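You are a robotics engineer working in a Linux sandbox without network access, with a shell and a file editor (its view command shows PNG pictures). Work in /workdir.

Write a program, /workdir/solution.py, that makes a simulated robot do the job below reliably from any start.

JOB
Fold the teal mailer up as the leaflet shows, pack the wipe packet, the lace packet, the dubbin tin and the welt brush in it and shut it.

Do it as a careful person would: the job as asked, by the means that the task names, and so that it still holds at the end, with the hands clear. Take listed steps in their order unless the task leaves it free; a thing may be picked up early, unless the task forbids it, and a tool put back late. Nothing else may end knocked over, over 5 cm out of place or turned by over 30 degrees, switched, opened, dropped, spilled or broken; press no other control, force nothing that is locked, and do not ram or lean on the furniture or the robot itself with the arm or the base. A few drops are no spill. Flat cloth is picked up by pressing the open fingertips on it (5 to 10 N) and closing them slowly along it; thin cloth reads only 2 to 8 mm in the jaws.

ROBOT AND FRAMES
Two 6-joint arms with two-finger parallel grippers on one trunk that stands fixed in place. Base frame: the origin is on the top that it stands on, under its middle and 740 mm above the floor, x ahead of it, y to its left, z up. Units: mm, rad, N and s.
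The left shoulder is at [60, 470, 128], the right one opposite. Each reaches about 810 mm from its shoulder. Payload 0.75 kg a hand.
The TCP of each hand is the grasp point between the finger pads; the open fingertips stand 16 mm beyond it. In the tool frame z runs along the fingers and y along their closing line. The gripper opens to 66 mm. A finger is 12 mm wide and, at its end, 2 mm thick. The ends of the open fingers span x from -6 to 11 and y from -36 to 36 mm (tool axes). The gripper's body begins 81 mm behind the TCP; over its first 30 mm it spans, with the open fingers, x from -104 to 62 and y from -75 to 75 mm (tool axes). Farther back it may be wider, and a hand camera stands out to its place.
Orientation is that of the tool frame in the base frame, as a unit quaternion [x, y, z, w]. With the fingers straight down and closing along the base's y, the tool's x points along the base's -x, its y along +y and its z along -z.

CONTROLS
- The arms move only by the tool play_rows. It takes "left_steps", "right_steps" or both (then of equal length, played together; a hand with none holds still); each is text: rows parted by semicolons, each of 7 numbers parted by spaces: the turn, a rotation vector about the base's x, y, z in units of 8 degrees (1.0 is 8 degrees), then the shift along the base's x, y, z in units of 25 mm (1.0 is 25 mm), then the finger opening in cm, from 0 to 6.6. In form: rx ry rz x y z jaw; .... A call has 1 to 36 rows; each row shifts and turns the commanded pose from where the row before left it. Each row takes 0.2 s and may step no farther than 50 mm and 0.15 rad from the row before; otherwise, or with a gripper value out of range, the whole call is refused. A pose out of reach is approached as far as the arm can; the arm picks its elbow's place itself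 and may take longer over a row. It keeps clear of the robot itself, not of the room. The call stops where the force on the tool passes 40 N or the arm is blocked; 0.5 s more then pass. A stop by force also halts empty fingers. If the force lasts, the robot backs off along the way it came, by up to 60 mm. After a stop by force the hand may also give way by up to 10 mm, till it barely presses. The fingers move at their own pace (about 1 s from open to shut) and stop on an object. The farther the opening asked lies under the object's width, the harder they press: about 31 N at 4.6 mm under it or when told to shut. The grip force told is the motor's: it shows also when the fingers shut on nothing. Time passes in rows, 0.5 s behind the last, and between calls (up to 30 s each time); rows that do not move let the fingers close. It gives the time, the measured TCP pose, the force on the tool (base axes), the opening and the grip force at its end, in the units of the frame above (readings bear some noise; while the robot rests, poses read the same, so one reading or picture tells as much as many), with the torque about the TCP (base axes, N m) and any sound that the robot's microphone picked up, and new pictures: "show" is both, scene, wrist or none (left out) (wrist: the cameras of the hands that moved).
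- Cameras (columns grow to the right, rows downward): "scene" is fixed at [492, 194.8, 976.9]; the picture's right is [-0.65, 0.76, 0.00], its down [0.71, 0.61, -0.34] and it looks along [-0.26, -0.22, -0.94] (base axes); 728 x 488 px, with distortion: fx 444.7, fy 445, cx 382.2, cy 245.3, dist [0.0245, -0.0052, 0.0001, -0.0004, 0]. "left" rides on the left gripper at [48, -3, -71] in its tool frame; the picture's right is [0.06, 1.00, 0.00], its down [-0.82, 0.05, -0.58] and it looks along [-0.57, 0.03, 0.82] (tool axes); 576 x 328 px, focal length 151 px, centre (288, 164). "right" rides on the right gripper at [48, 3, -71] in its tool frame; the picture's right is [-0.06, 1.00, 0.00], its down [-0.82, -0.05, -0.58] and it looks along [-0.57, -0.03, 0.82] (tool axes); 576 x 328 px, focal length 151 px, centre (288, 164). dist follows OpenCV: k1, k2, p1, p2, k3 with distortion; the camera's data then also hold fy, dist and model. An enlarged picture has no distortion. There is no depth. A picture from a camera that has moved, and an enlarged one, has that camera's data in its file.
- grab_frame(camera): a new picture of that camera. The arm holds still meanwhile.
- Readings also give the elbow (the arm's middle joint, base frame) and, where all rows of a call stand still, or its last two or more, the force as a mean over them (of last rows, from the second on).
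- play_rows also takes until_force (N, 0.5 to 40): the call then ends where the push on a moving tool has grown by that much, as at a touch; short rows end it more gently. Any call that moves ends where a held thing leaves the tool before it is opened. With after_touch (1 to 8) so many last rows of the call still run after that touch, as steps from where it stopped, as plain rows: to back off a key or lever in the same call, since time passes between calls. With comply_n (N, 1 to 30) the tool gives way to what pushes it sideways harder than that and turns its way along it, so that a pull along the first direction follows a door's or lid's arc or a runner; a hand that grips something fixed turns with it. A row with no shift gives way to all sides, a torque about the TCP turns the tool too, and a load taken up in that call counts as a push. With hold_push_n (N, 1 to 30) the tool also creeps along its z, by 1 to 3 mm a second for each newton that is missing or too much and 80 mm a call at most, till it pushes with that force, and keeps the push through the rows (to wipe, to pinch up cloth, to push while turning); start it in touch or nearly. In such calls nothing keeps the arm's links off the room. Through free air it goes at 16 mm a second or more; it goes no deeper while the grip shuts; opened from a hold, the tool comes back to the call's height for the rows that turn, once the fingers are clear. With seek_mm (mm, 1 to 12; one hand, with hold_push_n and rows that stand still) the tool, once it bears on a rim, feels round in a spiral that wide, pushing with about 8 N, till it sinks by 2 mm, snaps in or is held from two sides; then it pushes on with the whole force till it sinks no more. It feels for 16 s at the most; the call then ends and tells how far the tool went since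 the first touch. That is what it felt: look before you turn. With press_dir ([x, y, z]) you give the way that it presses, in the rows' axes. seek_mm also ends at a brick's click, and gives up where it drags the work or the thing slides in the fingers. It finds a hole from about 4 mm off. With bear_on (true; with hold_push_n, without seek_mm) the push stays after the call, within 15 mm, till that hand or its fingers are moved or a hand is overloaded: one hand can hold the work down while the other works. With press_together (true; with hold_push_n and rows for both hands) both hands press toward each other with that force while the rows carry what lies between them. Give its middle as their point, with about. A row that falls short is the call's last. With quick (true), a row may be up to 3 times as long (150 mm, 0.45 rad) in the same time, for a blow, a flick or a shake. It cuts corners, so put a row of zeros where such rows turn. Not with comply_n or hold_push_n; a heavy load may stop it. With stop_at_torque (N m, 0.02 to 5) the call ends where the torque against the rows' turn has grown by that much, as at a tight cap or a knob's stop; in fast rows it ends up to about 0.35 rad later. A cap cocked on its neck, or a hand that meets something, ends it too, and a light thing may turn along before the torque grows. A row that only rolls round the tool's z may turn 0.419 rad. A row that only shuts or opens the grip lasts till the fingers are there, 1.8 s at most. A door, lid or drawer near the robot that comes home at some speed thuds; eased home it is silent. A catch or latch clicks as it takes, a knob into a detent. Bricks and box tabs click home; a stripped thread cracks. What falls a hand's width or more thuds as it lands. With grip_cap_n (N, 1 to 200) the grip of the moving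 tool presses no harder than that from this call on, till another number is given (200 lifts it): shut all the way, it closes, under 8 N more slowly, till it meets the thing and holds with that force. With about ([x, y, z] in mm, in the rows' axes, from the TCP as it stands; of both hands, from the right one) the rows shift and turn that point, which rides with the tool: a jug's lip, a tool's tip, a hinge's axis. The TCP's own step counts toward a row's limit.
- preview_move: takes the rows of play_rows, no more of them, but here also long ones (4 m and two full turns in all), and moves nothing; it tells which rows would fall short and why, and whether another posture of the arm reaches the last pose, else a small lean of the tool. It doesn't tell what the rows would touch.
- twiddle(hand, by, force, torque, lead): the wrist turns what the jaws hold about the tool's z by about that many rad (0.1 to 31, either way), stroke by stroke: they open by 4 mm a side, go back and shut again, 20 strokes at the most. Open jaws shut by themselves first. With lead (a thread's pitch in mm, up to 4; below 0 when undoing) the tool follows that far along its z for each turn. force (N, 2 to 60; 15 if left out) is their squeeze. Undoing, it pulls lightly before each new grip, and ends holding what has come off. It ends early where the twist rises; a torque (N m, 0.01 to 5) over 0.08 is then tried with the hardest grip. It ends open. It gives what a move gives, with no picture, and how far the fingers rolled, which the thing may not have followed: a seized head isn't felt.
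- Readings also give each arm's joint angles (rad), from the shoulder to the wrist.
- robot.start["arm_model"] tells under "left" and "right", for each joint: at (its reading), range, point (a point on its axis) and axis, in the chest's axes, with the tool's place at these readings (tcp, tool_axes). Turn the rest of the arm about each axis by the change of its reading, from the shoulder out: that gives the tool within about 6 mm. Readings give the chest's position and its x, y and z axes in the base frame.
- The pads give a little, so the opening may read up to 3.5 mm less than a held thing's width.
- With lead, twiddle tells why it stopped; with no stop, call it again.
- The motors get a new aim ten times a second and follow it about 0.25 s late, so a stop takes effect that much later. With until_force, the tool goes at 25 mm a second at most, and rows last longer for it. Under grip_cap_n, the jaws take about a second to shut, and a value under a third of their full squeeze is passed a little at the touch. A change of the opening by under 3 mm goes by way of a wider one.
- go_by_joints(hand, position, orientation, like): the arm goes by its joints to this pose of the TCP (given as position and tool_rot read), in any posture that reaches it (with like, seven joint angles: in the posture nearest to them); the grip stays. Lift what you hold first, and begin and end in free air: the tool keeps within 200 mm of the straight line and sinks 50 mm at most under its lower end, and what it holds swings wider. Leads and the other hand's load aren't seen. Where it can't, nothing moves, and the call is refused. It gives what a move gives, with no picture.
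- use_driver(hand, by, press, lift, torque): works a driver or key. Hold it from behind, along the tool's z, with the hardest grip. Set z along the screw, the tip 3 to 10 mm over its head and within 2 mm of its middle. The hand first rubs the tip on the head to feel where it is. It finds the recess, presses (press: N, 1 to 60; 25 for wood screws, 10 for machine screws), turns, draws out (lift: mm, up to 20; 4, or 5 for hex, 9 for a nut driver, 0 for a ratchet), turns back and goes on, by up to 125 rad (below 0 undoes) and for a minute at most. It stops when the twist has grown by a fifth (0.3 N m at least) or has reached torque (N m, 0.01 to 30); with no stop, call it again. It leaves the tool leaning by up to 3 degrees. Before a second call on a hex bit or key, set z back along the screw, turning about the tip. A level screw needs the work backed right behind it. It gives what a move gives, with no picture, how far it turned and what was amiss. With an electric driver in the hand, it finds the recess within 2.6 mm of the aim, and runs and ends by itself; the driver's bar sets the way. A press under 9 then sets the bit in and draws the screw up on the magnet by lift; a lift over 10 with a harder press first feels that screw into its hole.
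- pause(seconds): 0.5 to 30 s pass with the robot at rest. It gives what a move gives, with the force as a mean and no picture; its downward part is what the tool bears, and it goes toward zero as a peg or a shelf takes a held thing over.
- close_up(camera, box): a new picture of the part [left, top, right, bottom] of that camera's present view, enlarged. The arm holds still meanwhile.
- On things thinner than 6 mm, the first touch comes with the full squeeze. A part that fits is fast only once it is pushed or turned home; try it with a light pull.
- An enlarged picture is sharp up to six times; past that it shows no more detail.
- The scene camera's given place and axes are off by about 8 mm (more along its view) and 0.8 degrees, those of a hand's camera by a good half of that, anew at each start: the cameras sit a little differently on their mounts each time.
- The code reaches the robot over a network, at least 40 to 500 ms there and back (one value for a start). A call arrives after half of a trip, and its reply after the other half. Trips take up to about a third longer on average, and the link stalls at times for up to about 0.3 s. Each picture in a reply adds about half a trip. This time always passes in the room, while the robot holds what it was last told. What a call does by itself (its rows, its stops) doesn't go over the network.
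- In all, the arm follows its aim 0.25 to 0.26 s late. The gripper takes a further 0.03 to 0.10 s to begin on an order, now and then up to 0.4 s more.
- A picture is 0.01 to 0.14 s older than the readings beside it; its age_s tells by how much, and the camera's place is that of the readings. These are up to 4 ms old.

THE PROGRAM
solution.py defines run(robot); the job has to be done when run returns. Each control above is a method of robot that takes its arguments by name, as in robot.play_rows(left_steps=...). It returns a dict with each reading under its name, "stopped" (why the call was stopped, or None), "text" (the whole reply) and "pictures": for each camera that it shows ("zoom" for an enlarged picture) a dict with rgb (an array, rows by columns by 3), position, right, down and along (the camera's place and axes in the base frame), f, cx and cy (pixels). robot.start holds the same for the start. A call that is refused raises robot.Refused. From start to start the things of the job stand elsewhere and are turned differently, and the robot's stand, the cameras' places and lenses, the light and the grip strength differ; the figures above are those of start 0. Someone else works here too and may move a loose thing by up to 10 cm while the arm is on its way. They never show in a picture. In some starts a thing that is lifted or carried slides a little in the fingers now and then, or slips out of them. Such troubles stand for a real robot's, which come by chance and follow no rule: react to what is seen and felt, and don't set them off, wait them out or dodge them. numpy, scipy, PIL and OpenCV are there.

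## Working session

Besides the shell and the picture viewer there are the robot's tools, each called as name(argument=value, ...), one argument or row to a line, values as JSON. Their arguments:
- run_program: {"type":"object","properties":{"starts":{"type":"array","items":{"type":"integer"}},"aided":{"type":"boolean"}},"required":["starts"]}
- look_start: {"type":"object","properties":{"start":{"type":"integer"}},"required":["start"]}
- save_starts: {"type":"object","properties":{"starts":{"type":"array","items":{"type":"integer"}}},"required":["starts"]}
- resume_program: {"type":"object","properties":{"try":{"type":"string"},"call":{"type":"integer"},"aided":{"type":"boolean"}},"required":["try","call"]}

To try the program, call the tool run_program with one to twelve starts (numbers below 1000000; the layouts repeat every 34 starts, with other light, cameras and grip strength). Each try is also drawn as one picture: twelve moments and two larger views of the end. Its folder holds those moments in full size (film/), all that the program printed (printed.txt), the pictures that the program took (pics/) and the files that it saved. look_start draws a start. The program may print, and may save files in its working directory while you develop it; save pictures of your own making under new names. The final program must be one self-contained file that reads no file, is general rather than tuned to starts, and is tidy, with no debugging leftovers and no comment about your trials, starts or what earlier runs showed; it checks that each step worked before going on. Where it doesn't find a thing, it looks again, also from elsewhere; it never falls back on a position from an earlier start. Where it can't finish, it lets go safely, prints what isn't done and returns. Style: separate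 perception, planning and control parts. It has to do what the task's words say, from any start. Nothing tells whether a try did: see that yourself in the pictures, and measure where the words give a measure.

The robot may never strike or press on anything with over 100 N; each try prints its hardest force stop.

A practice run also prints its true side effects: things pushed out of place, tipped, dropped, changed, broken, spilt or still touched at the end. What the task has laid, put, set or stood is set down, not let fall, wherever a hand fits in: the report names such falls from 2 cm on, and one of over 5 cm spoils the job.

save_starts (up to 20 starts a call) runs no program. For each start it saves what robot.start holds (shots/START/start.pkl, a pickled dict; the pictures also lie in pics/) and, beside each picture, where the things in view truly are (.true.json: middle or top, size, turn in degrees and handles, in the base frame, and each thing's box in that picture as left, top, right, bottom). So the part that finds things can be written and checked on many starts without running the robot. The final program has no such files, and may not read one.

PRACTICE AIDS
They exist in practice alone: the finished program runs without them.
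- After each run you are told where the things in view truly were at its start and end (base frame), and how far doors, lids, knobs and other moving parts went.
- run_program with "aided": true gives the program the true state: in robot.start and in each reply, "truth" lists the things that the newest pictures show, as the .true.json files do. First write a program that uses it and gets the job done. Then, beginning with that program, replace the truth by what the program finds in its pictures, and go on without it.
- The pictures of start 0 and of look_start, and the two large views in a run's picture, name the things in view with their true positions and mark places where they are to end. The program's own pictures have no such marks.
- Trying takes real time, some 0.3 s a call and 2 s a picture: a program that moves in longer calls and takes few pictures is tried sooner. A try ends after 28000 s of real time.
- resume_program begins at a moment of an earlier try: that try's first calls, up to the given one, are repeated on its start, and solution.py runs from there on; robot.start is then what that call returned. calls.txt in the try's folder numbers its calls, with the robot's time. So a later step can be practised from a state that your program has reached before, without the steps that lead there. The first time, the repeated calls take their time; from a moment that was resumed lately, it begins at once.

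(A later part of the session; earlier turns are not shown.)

```bash
cd /workdir; cat src/8_steps.py
```

```text
# ======================================================================================
# The job's steps
#
# Each step looks first, does what is missing, and raises Trouble unless it then sees its result.
# ======================================================================================


def anywhere(name, low, high, step):
    return [{name: angle} for angle in np.arange(low, high + 0.1, step)]


def side_shapes(side):
    """How a side may stand: flat, more or less creased, or rolled in."""
    shapes = [(outer, min(bend, 50), max(bend - 50, 0)) for outer, bend in product(range(0, 81, 10), range(0, 121, 12))]
    return [{name + SIGN[side]: angle for name, angle in zip(("outer", "top", "inner"), shape)} for shape in shapes + [(90, 81, 99)]]


def tuck_shapes():
    """How the tuck flap may stand on the open lid."""
    return [{"lid": lid, "tuck": tuck} for lid, tuck in product(np.arange(-3, 5, 1.5), range(0, 91, 3))]


def lid_shapes():
    """How the lid may stand once its flaps are creased: sprung open, or with its tuck flap behind the front wall."""
    return [{"lid": lid, "tuck": 57 if lid < 76 else 179 - lid} for lid in range(29, 102, 3)]


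class Job:
    def __init__(self, robot):
        self.rig = Rig(robot)
        self.lookout = Lookout(self.rig)
        self.mailer, self.look = self.lookout.mailer, self.lookout.look
        self.loose, self.packed = self.lookout.loose, self.lookout.packed

    def angle(self, name, side=None):
        return self.mailer.angles[name + SIGN.get(side, "")]

    # ---- moves that many steps share

    def go(self, sides, ways, settle=False, **options):
        """Move one hand or both along ways in the mailer's frame; `ways` may be a function of the side."""
        sides = np.atleast_1d(sides).tolist()
        plan = {side: ways(side) if callable(ways) else ways for side in sides}
        self.rig.move({side: [placed(way, side, self.mailer.place) for way in plan[side]] for side in sides}, **options)
        if settle:
            self.rig.settle(sides)

    def shifted(self, side, step, **more):
        """The way to a step from the hand's present goal."""
        here = placed(Way(inverse(self.mailer.place) @ self.rig.arm[side].goal), side, np.eye(4))
        return Way(pose(step) @ here.pose, **more)

    def rise(self, sides, height):
        """Lift the fingertips straight up to a height, or as far as the arms can."""
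        ways = {}
        for side in np.atleast_1d(sides).tolist():
            arm = self.rig.arm[side]
            for lift in np.arange(height - put(arm.goal, TIP)[2], 3, -15)[::-1]:
                if arm.posture(pose(lift * UP) @ arm.goal, arm.aim) is not None:
                    ways[side] = [Way(pose(lift * UP) @ arm.goal)]
        if ways:
            self.rig.move(ways)

    def away(self, sides=SIDES):
        self.rise(sides, 120)
        self.rig.move({side: [vantage(self.mailer.place, side)] for side in np.atleast_1d(sides).tolist()}, speed=200)

    def grasp(self, side, ways, least, most):
        """Go through the ways with open jaws, shut them, and check by their width that they hold something."""
        self.go(side, ways, settle=True)
        self.go(side, [Way(jaw=0)], hold=3, grip_cap_n=200)
        expect(least < self.rig.arm[side].width < most, f"the {HAND[side]} hand closed to {self.rig.arm[side].width} mm")

    def let_go(self, side, jaw):
        self.go(side, [Way(rows=2), Way(jaw=jaw)], hold=3)
        self.go(side, [self.shifted(side, 60 * UP)])

    def take_front_wall(self, side, Y=22):
        self.grasp(side, [on_front_wall(self.angle("front"), 95, 40, Y, swing=True), on_front_wall(self.angle("front"), 42, 40, Y)], 0.3, 6)

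    def take_side_wall(self, side, X=0):
        self.grasp(side, [on_side_wall(36, 105, X, swing=True), on_side_wall(36, 30, X)], 5, 13)

    # ---- after trouble

    def lower_load(self, side):
        arm = self.rig.arm[side]
        if arm.jaw == 0 and arm.width > 15:
            self.go(side, [self.shifted(side, UP * (4 - arm.tip()[2]))], until_force=8)

    def release(self, side):
        arm = self.rig.arm[side]
        self.go(side, [Way(rows=2), Way(jaw=max(arm.jaw, arm.width + 14))], hold=3)

    def back_out(self, side):
        self.rig.move({side: [Way(self.rig.arm[side].goal @ pose(-45 * UP))]}, speed=60, grip_cap_n=200)

    def retreat(self):
        for side, move in product(SIDES, (self.lower_load, self.release, self.back_out, self.away)):
            try:
                move(side)
            except Trouble as trouble:
                print(f"while backing off: {trouble}")

    # ---- getting ready

    def survey(self):
        self.lookout.find_blank()
        self.lookout.calibrate()
        self.lookout.calibrate_scene()

    def clear_space(self):
        self.lookout.find_things(self.loose)
        areas = working_areas(self.mailer.place)
        for thing in self.loose:
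            if room_around(thing, areas) < 10:
                space, frame = self.pick_up(thing)
                place = space.parking_place(thing.moved(frame), areas)
                self.rig.move({space.arm.side: space.carrying(frame, place)})
                self.set_down(thing, space.arm.side, place)

    def slide(self, goal):
        """Slide the blank under both hands' fingertips; they slip on it, so each stroke is made longer than the way left."""
        press = pinning(0, 110, (0.25, 0), 8, EY)
        for stretch in (1, 1.4, 1.4, 1.4, 1.4, 1.4):
            start = self.mailer.place
            self.go(SIDES, press)
            self.mailer.place = blend(start, goal, stretch)
            self.go(SIDES, [press[-1], replace(press[-2], rows=8)], speed=50, spin=0.25, hold=2)
            self.away()
            self.mailer.place = blend(start, goal, 0.65 * stretch)
            self.look()
            if is_near(self.mailer.place, goal, 9, 3):
                return

    def drag(self, goal):
        """Slide the mailer by its left side wall or, until that stands, by its front wall."""
        side = LEFT if self.is_rolled(LEFT) else RIGHT
        (self.take_side_wall if side == LEFT else self.take_front_wall)(side)
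        self.rig.move({side: [Way(goal @ inverse(self.mailer.place) @ self.rig.arm[side].goal)]}, speed=70)
        self.mailer.place = goal
        self.rig.settle([side])
        self.let_go(side, 30)
        self.away(side)
        self.look()

    def bring(self, goal, distance=9, degrees=3):
        """Bring the mailer to a place, unless it lies that near to it."""
        if not is_near(self.mailer.place, goal, distance, degrees):
            (self.drag if self.angle("front") > 60 else self.slide)(goal)
            expect(is_near(self.mailer.place, goal, 12, 5), "the mailer did not get to its place")

    def centre_blank(self):
        self.away()
        self.look()
        self.bring(FOLDING_PLACE)

    # ---- folding

    def fold_back_ear(self, side):
        doubt = anywhere("back ear" + SIGN[side], 0, 112, 7)
        self.look(doubt)
        self.bring(FOLDING_PLACE, 20, 6)
        if self.angle("back ear", side) < 14:
            self.go(side, [nip_back_ear(0, 100, swing=True), nip_back_ear(0, 12), nip_back_ear(0, 5, speed=25)], settle=True)
            self.go(side, [nip_back_ear(0, speed=15), nip_back_ear(0, force=18, rows=2)])
            self.go(side, [nip_back_ear(0, 0, 18, True)], hold=2, grip_cap_n=9)
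            self.go(side, [nip_back_ear(angle, 0, 20, True) for angle in (12.5, 25, 37.5, 50)], spin=0.4)
            self.go(side, [nip_back_ear(50, 1, 0, True, rows=2), nip_back_ear(50, 3), nip_back_ear(50, 4)], hold=4)
            self.go(side, [nip_back_ear(50, 12), nip_back_ear(25, 70)], grip_cap_n=200)
            self.away(side)
            self.look(doubt)
            expect(self.angle("back ear", side) >= 14, "the ear stayed flat")
        if self.angle("back ear", side) < 80:
            self.go(-side, pinning(-25, 42, (0, -0.35), 16), hold=1)
            self.look()
            approach, sweep = back_ear_sweep(self.angle("back ear", side))
            self.go(side, approach, settle=True)
            self.go(side, sweep, speed=60)
            self.away()
            self.look(doubt)
            expect(self.angle("back ear", side) >= 80, "the ear sprang back")

    def fold_front_wall(self):
        doubts = [anywhere("front", 0, 100, 5)] + [anywhere("front ear" + sign, -60, 30, 10) for sign in SIGN.values()]
        pin = pinning(-20, 22, (0.35, -0.2), 14, EY)
        self.look(*doubts)
        self.bring(FOLDING_PLACE, 15, 6)
        if self.angle("front") < 14:
            ear = on_back_ear(0, 0, 0, 24)
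            self.grasp(RIGHT, [on_back_ear(0, 0, 40, 110, swing=True), replace(ear, jaw=40)], 0.3, 6)
            self.go(RIGHT, [tipped(ear, -290 * EX, -EY, 6.5)], speed=40, settle=True)
            self.go(LEFT, [behind_front_wall(40, 110, jaw=66, swing=True), behind_front_wall(7, 80, jaw=66)], settle=True)
            self.go(LEFT, [behind_front_wall(10, 49, jaw=66, speed=30)])
            self.go(RIGHT, [ear], speed=40)
            self.let_go(RIGHT, 30)
            self.go(RIGHT, pin, hold=1)
            self.go(LEFT, front_wall_start(), speed=40)
            self.away()
            self.look(*doubts)
            expect(self.angle("front") >= 14, "the front wall stayed flat")
        if self.angle("front") < 77:
            self.go(RIGHT, pin, hold=1)
            self.look()
            approach, over, back = front_wall_sweep(self.angle("front"))
            self.go(LEFT, approach, settle=True)
            self.go(LEFT, over, speed=40)
            for force in (12, 17, 22):
                self.go(LEFT, [behind_front_wall(172, 46, force, rows=2)], hold=2)
                if self.rig.arm[LEFT].lag()[2] > -8:
                    break
            self.go(LEFT, back)
            self.away()
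            self.look(*doubts)
            expect(self.angle("front") >= 77, "the front wall sprang back")

    def fold_front_ear(self, side):
        doubt = anywhere("front ear" + SIGN[side], -60, 110, 10)
        self.look(doubt)
        if self.angle("front ear", side) < 80:
            self.bring(FOLDING_PLACE, 25, 7)
            self.take_front_wall(-side, 40)
            self.go(-side, [Way(push=-12 * UP, rows=2)])
            self.go(side, front_ear_sweep(self.angle("front")))
            self.let_go(-side, 40)
            self.away()
            self.look(doubt)
            expect(self.angle("front ear", side) >= 80, "the ear sprang back")

    def is_creased(self, side):
        return self.angle("outer", side) > 30 and self.angle("top", side) + self.angle("inner", side) > 30

    def is_rolled(self, side):
        return self.angle("outer", side) > 84 and self.angle("top", side) + self.angle("inner", side) > 160

    def crease_side(self, side):
        """The other hand tilts the mailer for the fingers to get under the flat side, and then holds it down."""
        self.look(side_shapes(side))
        if self.is_creased(side):
            return
        self.bring(ROLLING_PLACE, 25, 9)
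        if self.is_rolled(-side):
            self.take_side_wall(-side)
            holding, line = on_side_wall(0), (OUTER * EY, -EX, 7.5)
        else:
            self.take_front_wall(-side)
            holding, line = on_front_wall(self.angle("front"), 42, 0), (-290 * EX, -EY, 8.5)
        if self.angle("outer", side) < 20:
            self.go(-side, [tipped(holding, *line)], speed=50, settle=True)
        self.go(side, [behind_side(35, 0, 0, 110, swing=True), behind_side(7.5, 0, 0, 71)], settle=True)
        self.go(side, [behind_side(8.5, 0, 0, 45, speed=40)])
        self.go(-side, [holding, replace(holding, push=-14 * UP, rows=2)], speed=40)
        self.go(side, side_sweep(), speed=50)
        self.let_go(-side, 36)
        self.away()
        self.look(side_shapes(side))
        expect(self.is_creased(side), "the side wall's top is not creased")

    def raise_back_wall(self):
        """Ends with the right hand holding the wall up by its ear."""
        self.go(LEFT, pinning(-14, 42, (-0.05, -0.05), 18, EY - EX, 40), hold=1)
        self.look(anywhere("back", 0, 60, 3))
        start = self.angle("back")
        self.grasp(RIGHT, [raising_back_wall(start, 30, 100, swing=True), raising_back_wall(start, 30)], 0.3, 6)
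        self.go(RIGHT, [raising_back_wall(back) for back in (*np.linspace(start, 62, 9)[1:], 65)], speed=40, grip_cap_n=20)
        self.go(LEFT, [self.shifted(LEFT, 6 * UP, rows=2), self.shifted(LEFT, (15, 15, 40)), self.shifted(LEFT, (25, 45, 125))])
        self.away(LEFT)
        self.go(RIGHT, [raising_back_wall(back) for back in (72, 78)], speed=40)
        self.mailer.angles["back"] = 72
        self.straighten_back_wall()

    def straighten_back_wall(self):
        arm = self.rig.arm[RIGHT]
        for _ in range(4):
            self.look(anywhere("back", 50, 100, 2))
            short = 87.5 - self.angle("back")
            if abs(short) < 1.5 and arm.push[2] < 0:
                return
            turned = hinged(put(self.mailer.place, BACK * EX), self.mailer.place[:3, 1], np.radians(short)) @ arm.true()
            self.rig.move({RIGHT: [Way(pose(arm.lag()[2] * UP) @ turned, push=(1, 0, -6), rows=2)]}, speed=30)
        expect(abs(short) < 4, "the back wall does not stand upright")

    def squeeze_side(self, side):
        """Squeeze the inner wall down beside the outer one; friction holds it back until the jaws have opened again."""
        for _ in range(8):
            self.go(side, [on_side_wall(22, 20)], speed=40, hold=2)
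            self.go(side, [on_side_wall(0, 20)], hold=4)
            if self.rig.arm[side].width < 10.5:
                return
        raise Trouble("the inner wall did not come down")

    def seat_tabs(self, side, clicks):
        """Bear down on the squeezed side, whose inner wall creeps down, until this many clicks have been heard."""
        self.go(side, [on_side_wall(0, 20, push=-18 * UP, rows=3)])
        for _ in range(8):
            if self.rig.clicks < clicks:
                self.rig.wait(3)
        self.go(side, [on_side_wall(0, 20, rows=2)])

    def roll_side(self, side):
        """Roll a creased side over the ears until both its tabs take; the other hand holds the box."""
        clicks = self.rig.clicks + 2
        ready, roll = rolling_side()
        self.go(side, ready, settle=True)
        self.go(side, roll, speed=50, grip_cap_n=200)
        for _ in range(3):
            if self.rig.clicks < clicks:
                self.squeeze_side(side)
                self.seat_tabs(side, clicks)
        self.go(side, [on_side_wall(26, 20)], hold=2)
        self.go(side, [on_side_wall(26, 90)])
        self.let_go(-side, 26)
        self.away()
        self.look(side_shapes(side), anywhere("back", 40, 94, 3))
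        expect(self.is_rolled(side), "the side sprang open")

    def roll_first_side(self):
        self.look(side_shapes(LEFT), anywhere("back", 0, 90, 3))
        if not self.is_rolled(LEFT):
            self.bring(RAISING_PLACE, 6)
            self.raise_back_wall()
            self.roll_side(LEFT)

    def roll_second_side(self):
        self.look(side_shapes(RIGHT))
        if not self.is_rolled(RIGHT):
            self.bring(ROLLING_PLACE, 25, 9)
            self.take_side_wall(LEFT)
            self.go(LEFT, [Way(push=-12 * UP, rows=2)])
            self.look()
            self.roll_side(RIGHT)

    # ---- packing

    def space_for(self, thing):
        """The space of the hand on whose side a thing lies."""
        others = [other.outline() for other in self.loose if other is not thing and other.place is not None]
        floor = put(self.mailer.place, np.c_[PANELS["floor"].outline, np.zeros(4)])
        return Space(self.rig.arm[side_of(thing.place[:3, 3])], others + [floor], OPEN_LID if self.is_rolled(LEFT) else MAST)

    def find_again(self, thing, side):
        near, thing.place = thing.place, None
        thing.place = self.lookout.sight(thing, side, near, 110)
        expect(thing.place is not None, f"the {thing.name} is not where it was")

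    def hover(self, thing, side, frame):
        """Bring the open hand over a thing, and see from there just where it lies."""
        self.rise(side, HOVER_HEIGHT)
        self.rig.move({side: [over(frame, HOVER_HEIGHT, 66, swing=True), over(frame, 40)]})
        self.rig.settle([side])
        self.find_again(thing, side)

    def draw(self, thing, side, axes, step, jaw, behind):
        """Press the fingertips on a thing's top, with the hand turned to these axes, and slide it by a step."""
        ready, draw = drawing(thing, pose(thing.place[:3, 3], axes), step, jaw, behind)
        self.rig.move({side: ready})
        self.rig.settle([side])
        self.rig.move({side: draw})

    def draw_out(self, thing, space):
        """Slide a thing to where the hand can take it."""
        side = space.arm.side
        frame, step = space.draw(thing)
        self.hover(thing, side, frame)
        if np.linalg.norm(thing.place[:3, 3] - frame[:3, 3]) < 20:
            self.draw(thing, side, frame[:3, :3], step, 24, 3)
            self.find_again(thing, side)

    def approach(self, thing, space):
        """Get over a thing; returns the frame to take it in."""
        for _ in range(8):
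            options = space.grips(thing)
            if not options:
                self.draw_out(thing, space)
                continue
            self.hover(thing, space.arm.side, options[0])
            for frame in thing.frames():
                if is_near(frame, options[0], 20, 7) and space.reaches(frame, -4):
                    return frame
        raise Trouble(f"the {thing.name} does not keep its place")

    def lift(self, thing, side, frame, spare):
        """Come down round a thing with the jaws `spare` mm wider than it is, grip it and lift it a little."""
        arm = self.rig.arm[side]
        self.rig.move({side: [over(frame, 24, min(66, thing.size[1] + spare))]})
        self.rig.settle([side])
        thing.place, thing.lifts = None, thing.lifts + 1
        self.rig.move({side: [over(frame, 0)]}, speed=50)
        expect(arm.lag()[2] > -6, f"the fingers came down on the {thing.name}")
        self.rig.move({side: [Way(jaw=0)]}, hold=3, grip_cap_n=200)
        expect(-6 < arm.width - thing.size[1] < 3, f"the fingers missed the {thing.name}")
        self.rig.move({side: [over(frame, CARRY_HEIGHT)]}, speed=80)

    def pick_up(self, thing):
        """Take a thing from the table; returns the space of the hand, and the frame it was taken in."""
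        space = self.space_for(thing)
        frame = self.approach(thing, space)
        self.lift(thing, space.arm.side, frame, 24)
        return space, frame

    def set_down(self, thing, side, place):
        expect(self.rig.arm[side].width > thing.size[1] - 6, f"the {thing.name} slipped out")
        self.rig.move({side: [over(place, 8)]}, speed=60)
        self.rig.settle([side], 1.5)
        self.rig.move({side: [over(place, -1.5, speed=30), Way(jaw=min(66, thing.size[1] + 9))]}, hold=3)
        self.rig.move({side: [over(place, 40), over(place, HOVER_HEIGHT, 66)]}, speed=80)
        expect(self.lookout.sight(thing, side, place, 15) is not None, f"the {thing.name} does not lie where it was put")
        thing.place, thing.lifts = place, 0

    def in_box_frame(self, thing):
        return thing.moved(inverse(self.mailer.place) @ thing.place)

    def rake(self, thing, side, step):
        """Slide or topple a thing by a step in the mailer's frame, with a hand that leans off the side wall."""
        box = self.mailer.place[:3, :3]
        axes, step = box @ turn(EX, side * (0.33 if thing.inside else -0.33)), box @ step
        if thing.inside:
            self.go(-side, beside_side_wall())
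        self.rig.move({side: [over(pose(thing.place[:3, 3] * [1, 1, 0], axes), OVER_BOX, 0, swing=True)]})
        self.draw(thing, side, axes, step, 0, 6 * (thing.size[2] < ON_EDGE))
        thing.place = pose(step) @ thing.place
        self.away(side)
        if thing.inside:
            self.go(-side, beside_side_wall()[1::-1])
            self.away(-side)
        self.look()

    def recover(self, thing):
        """Find a lost thing and, in the box or beside it, rake it until it lies flat and clear of the walls."""
        self.lookout.find_lost(thing)
        if thing.face is thing.faces[0] and not thing.inside and raking_step(self.in_box_frame(thing), self.packed) is None:
            return
        for rakes in range(4):
            side = side_of(self.in_box_frame(thing).place[:3, 3])
            score = self.lookout.inspect(thing, side, thing.place, FAINT_LIKENESS)
            self.away(side)
            step = raking_step(self.in_box_frame(thing), self.packed)
            if step is None or score == FAINT_LIKENESS or rakes == 3:
                break
            self.rake(thing, side, step)
        expect(score > LEAST_LIKENESS, f"the {thing.name} is not clearly seen")

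    def carry_in(self, thing):
        space, frame = self.pick_up(thing)
        side, place = space.arm.side, self.mailer.place @ packing_place(thing, self.packed)
        far, near = (self.mailer.place @ planar(0, Y * side, 0) for Y in (250, 160))
        self.rig.move({side: space.carrying(frame, far) + [over(near, 80), over(place, 80 - place[2, 3])]})
        self.set_down(thing, side, place)
        self.away(side)

    def lay_again(self, thing):
        """Take up a thing that has fallen into the box and set it down in its place, if the fingers have room."""
        box, frame = self.mailer.place, grip_in_box(self.in_box_frame(thing), self.packed)
        if frame is None or thing.lifts > 2:
            print(f"The {thing.name} has fallen into the box and stays as it lies.")
            return
        side = side_of(frame[:3, 3])
        self.rig.move({side: [over(box @ frame, OVER_BOX - frame[2, 3], min(66, thing.size[1] + 18), swing=True)]})
        self.lift(thing, side, box @ frame, 18)
        self.set_down(thing, side, box @ packing_place(thing, self.packed))
        self.away(side)

    def pack(self, thing):
        self.look()
        self.bring(SHUTTING_PLACE, 12, 4)
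        if thing.place is None or thing.lifts:
            self.recover(thing)
        (self.lay_again if thing.inside else self.carry_in)(thing)
        self.loose.remove(thing)
        self.packed.append(self.in_box_frame(thing))

    # ---- shutting

    def crease_tuck(self):
        self.look(tuck_shapes())
        if self.angle("tuck") < 42:
            self.bring(SHUTTING_PLACE, 12, 4)
            self.take_side_wall(LEFT, 30)
            self.go(LEFT, [Way(push=-15 * UP, rows=2)])
            self.look()
            angles, start = self.mailer.angles, self.angle("tuck")
            self.grasp(RIGHT, [beside_tuck(angles), on_tuck(angles, start, 40)], 0.3, 6)
            self.go(RIGHT, [on_tuck(angles, tuck) for tuck in (*np.linspace(start, 120, 7)[1:], 120, 90, 60)], spin=0.5)
            self.go(RIGHT, [on_tuck(angles, 60, 30)], hold=2)
            self.go(RIGHT, [on_tuck(angles, 60, 30, 60)])
            self.let_go(LEFT, 30)
            self.away()
            self.look(tuck_shapes())
            expect(self.angle("tuck") >= 42, "the tuck flap sprang back")

    def wings_are_in(self):
        wings = (anywhere("wing" + sign, 0, 55, 5) + [{"wing" + sign: 88}] for sign in SIGN.values())
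        self.look(anywhere("lid", 0, 75, 2), *wings)
        return self.angle("lid") > 35 and min(self.angle("wing", side) for side in SIDES) > 75

    def fold_wings(self):
        """Crease the lid by its flat wings, fold these, and lower the lid until they stand inside the side walls."""
        if self.wings_are_in():
            return
        self.bring(SHUTTING_PLACE, 7, 3)
        angles, lid = dict(self.mailer.angles), self.angle("lid")
        wing = {side: self.angle("wing", side) for side in SIDES}
        self.go(SIDES, lambda side: [beside_wing(dict(angles, **{"wing+": wing[side]})), on_wing(angles, wing[side], lid, 40)], settle=True)
        self.go(SIDES, [Way(jaw=0)], hold=4, grip_cap_n=200)
        expect(all(arm.width > 0.3 for arm in self.rig.arm.values()), "the fingers missed a wing")
        if lid < 30:
            stages = [(0, a, 4) for a in (20, 35, 50, 65, 76, 84, 84)] + [(0, 70, 2), (0, 55, 2), (5, 40, 2), (20, 28, 2), (45, 22, 2)]
            self.go(SIDES, [on_wing(angles, wing, lid, down=down) for wing, lid, down in stages], spin=0.5)
        self.go(SIDES, [on_wing(angles, wing, 20, down=3) for wing in (60, 72, 84, 90, 95)], spin=0.5)
        self.go(SIDES, [on_wing(angles, *p, down=3) for p in ((95, 27), (95, 34), (95, 41), (92, 47))], spin=0.4)
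        self.go(SIDES, [on_wing(angles, 90, 47, rows=2), on_wing(angles, 90, 47, 14)], hold=3)
        self.go(SIDES, [on_wing(angles, *p) for p in ((88, 46, 14, 20), (84, 42, 14, 45), (50, 30, 14, 80))])
        self.away()
        expect(self.wings_are_in(), "the wings are not inside")

    def lead_tuck_in(self):
        """Lower the lid, and bend the tuck flap so far that it passes behind the front wall."""
        angles, lid = self.mailer.angles, self.angle("lid")
        self.go(RIGHT, [astride_tuck(angles, lid, angles["tuck"], 50, swing=True), astride_tuck(angles, lid, angles["tuck"], 6)], settle=True)
        stages = ((0, angles["tuck"]), (50, 68), (52, 80), (55, 92), (58, 102), (61, 108), (66, 108), (71, 106), (76, 103), (79, 100))
        self.rig.follow(RIGHT, [placed(astride_tuck(angles, max(lid, low), tuck), RIGHT, self.mailer.place) for low, tuck in stages])
        self.go(RIGHT, [pressing_lid(angles, 79, 3, dip=60, jaw=38, rows=4)], speed=50)

    def press_lid(self):
        """Press the lid a little harder each time, until the fingertip tells that it lies level with the walls."""
        angles = self.mailer.angles
        level = 180 - angles["back"]
        self.go(RIGHT, [pressing_lid(angles, 82, 2, rows=4)], speed=50)
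        for force in range(0, 15, 2):
            self.go(RIGHT, [pressing_lid(angles, level, force, 3, rows=2)], speed=30)
            if self.rig.arm[RIGHT].lag()[2] > -1.5:
                break
        expect(self.rig.arm[RIGHT].lag()[2] > -4, "the lid does not go all the way down")
        self.go(RIGHT, [pressing_lid(angles, level, height=70)])

    def shut_lid(self):
        """The left hand stands behind the box, so that it cannot slide away from the right one."""
        self.look(lid_shapes())
        tucked = self.angle("lid") > 76
        if self.angle("lid") < 35:
            self.fold_wings()
        angles = self.mailer.angles
        approach, press = backstop()
        self.go(LEFT, approach, settle=True)
        self.go(LEFT, press)
        if tucked:
            self.go(RIGHT, [pressing_lid(angles, 80, height=60, swing=True), pressing_lid(angles, 80, height=8)], settle=True)
        else:
            self.lead_tuck_in()
        self.press_lid()
        self.go(LEFT, [self.shifted(LEFT, (-3, 0, 4), rows=2), self.shifted(LEFT, (-12, 20, 20)), self.shifted(LEFT, (-15, 70, 90))])
        self.away()
        self.rig.wait(5)
        self.look(lid_shapes())
        expect(self.angle("back") + self.angle("lid") > 172, "the lid sprang open")

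    def steps(self):
        yield "find the blank", self.survey
        yield "make room", self.clear_space
        yield "slide the blank between the hands", self.centre_blank
        for side in SIDES:
            yield f"fold the {HAND[side]} back ear", partial(self.fold_back_ear, side)
        yield "fold the front wall", self.fold_front_wall
        for side in SIDES:
            yield f"fold the {HAND[side]} front ear", partial(self.fold_front_ear, side)
        yield "crease the left side", partial(self.crease_side, LEFT)
        yield "raise the back wall and roll the left side in", self.roll_first_side
        yield "crease the right side", partial(self.crease_side, RIGHT)
        yield "roll the right side in", self.roll_second_side
        for thing in list(self.loose):
            yield f"pack the {thing.name}", partial(self.pack, thing)
        yield "fold the tuck flap", self.crease_tuck
        yield "fold the wings in", self.fold_wings
        yield "shut the lid", self.shut_lid


TRIES = 5


def attempt(job, title, step):
    for _ in range(TRIES):
        try:
            step()
            return True
        except Trouble as trouble:
            print(f"{title}: {trouble}")
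            job.retreat()
    return False


def run(robot):
    job = Job(robot)
    steps = list(job.steps())
    for done, (title, step) in enumerate(steps):
        if not attempt(job, title, step):
            print("Not done:", "; ".join(title for title, _ in steps[done:]))
            return
    print("The mailer is folded, packed and shut.")
```

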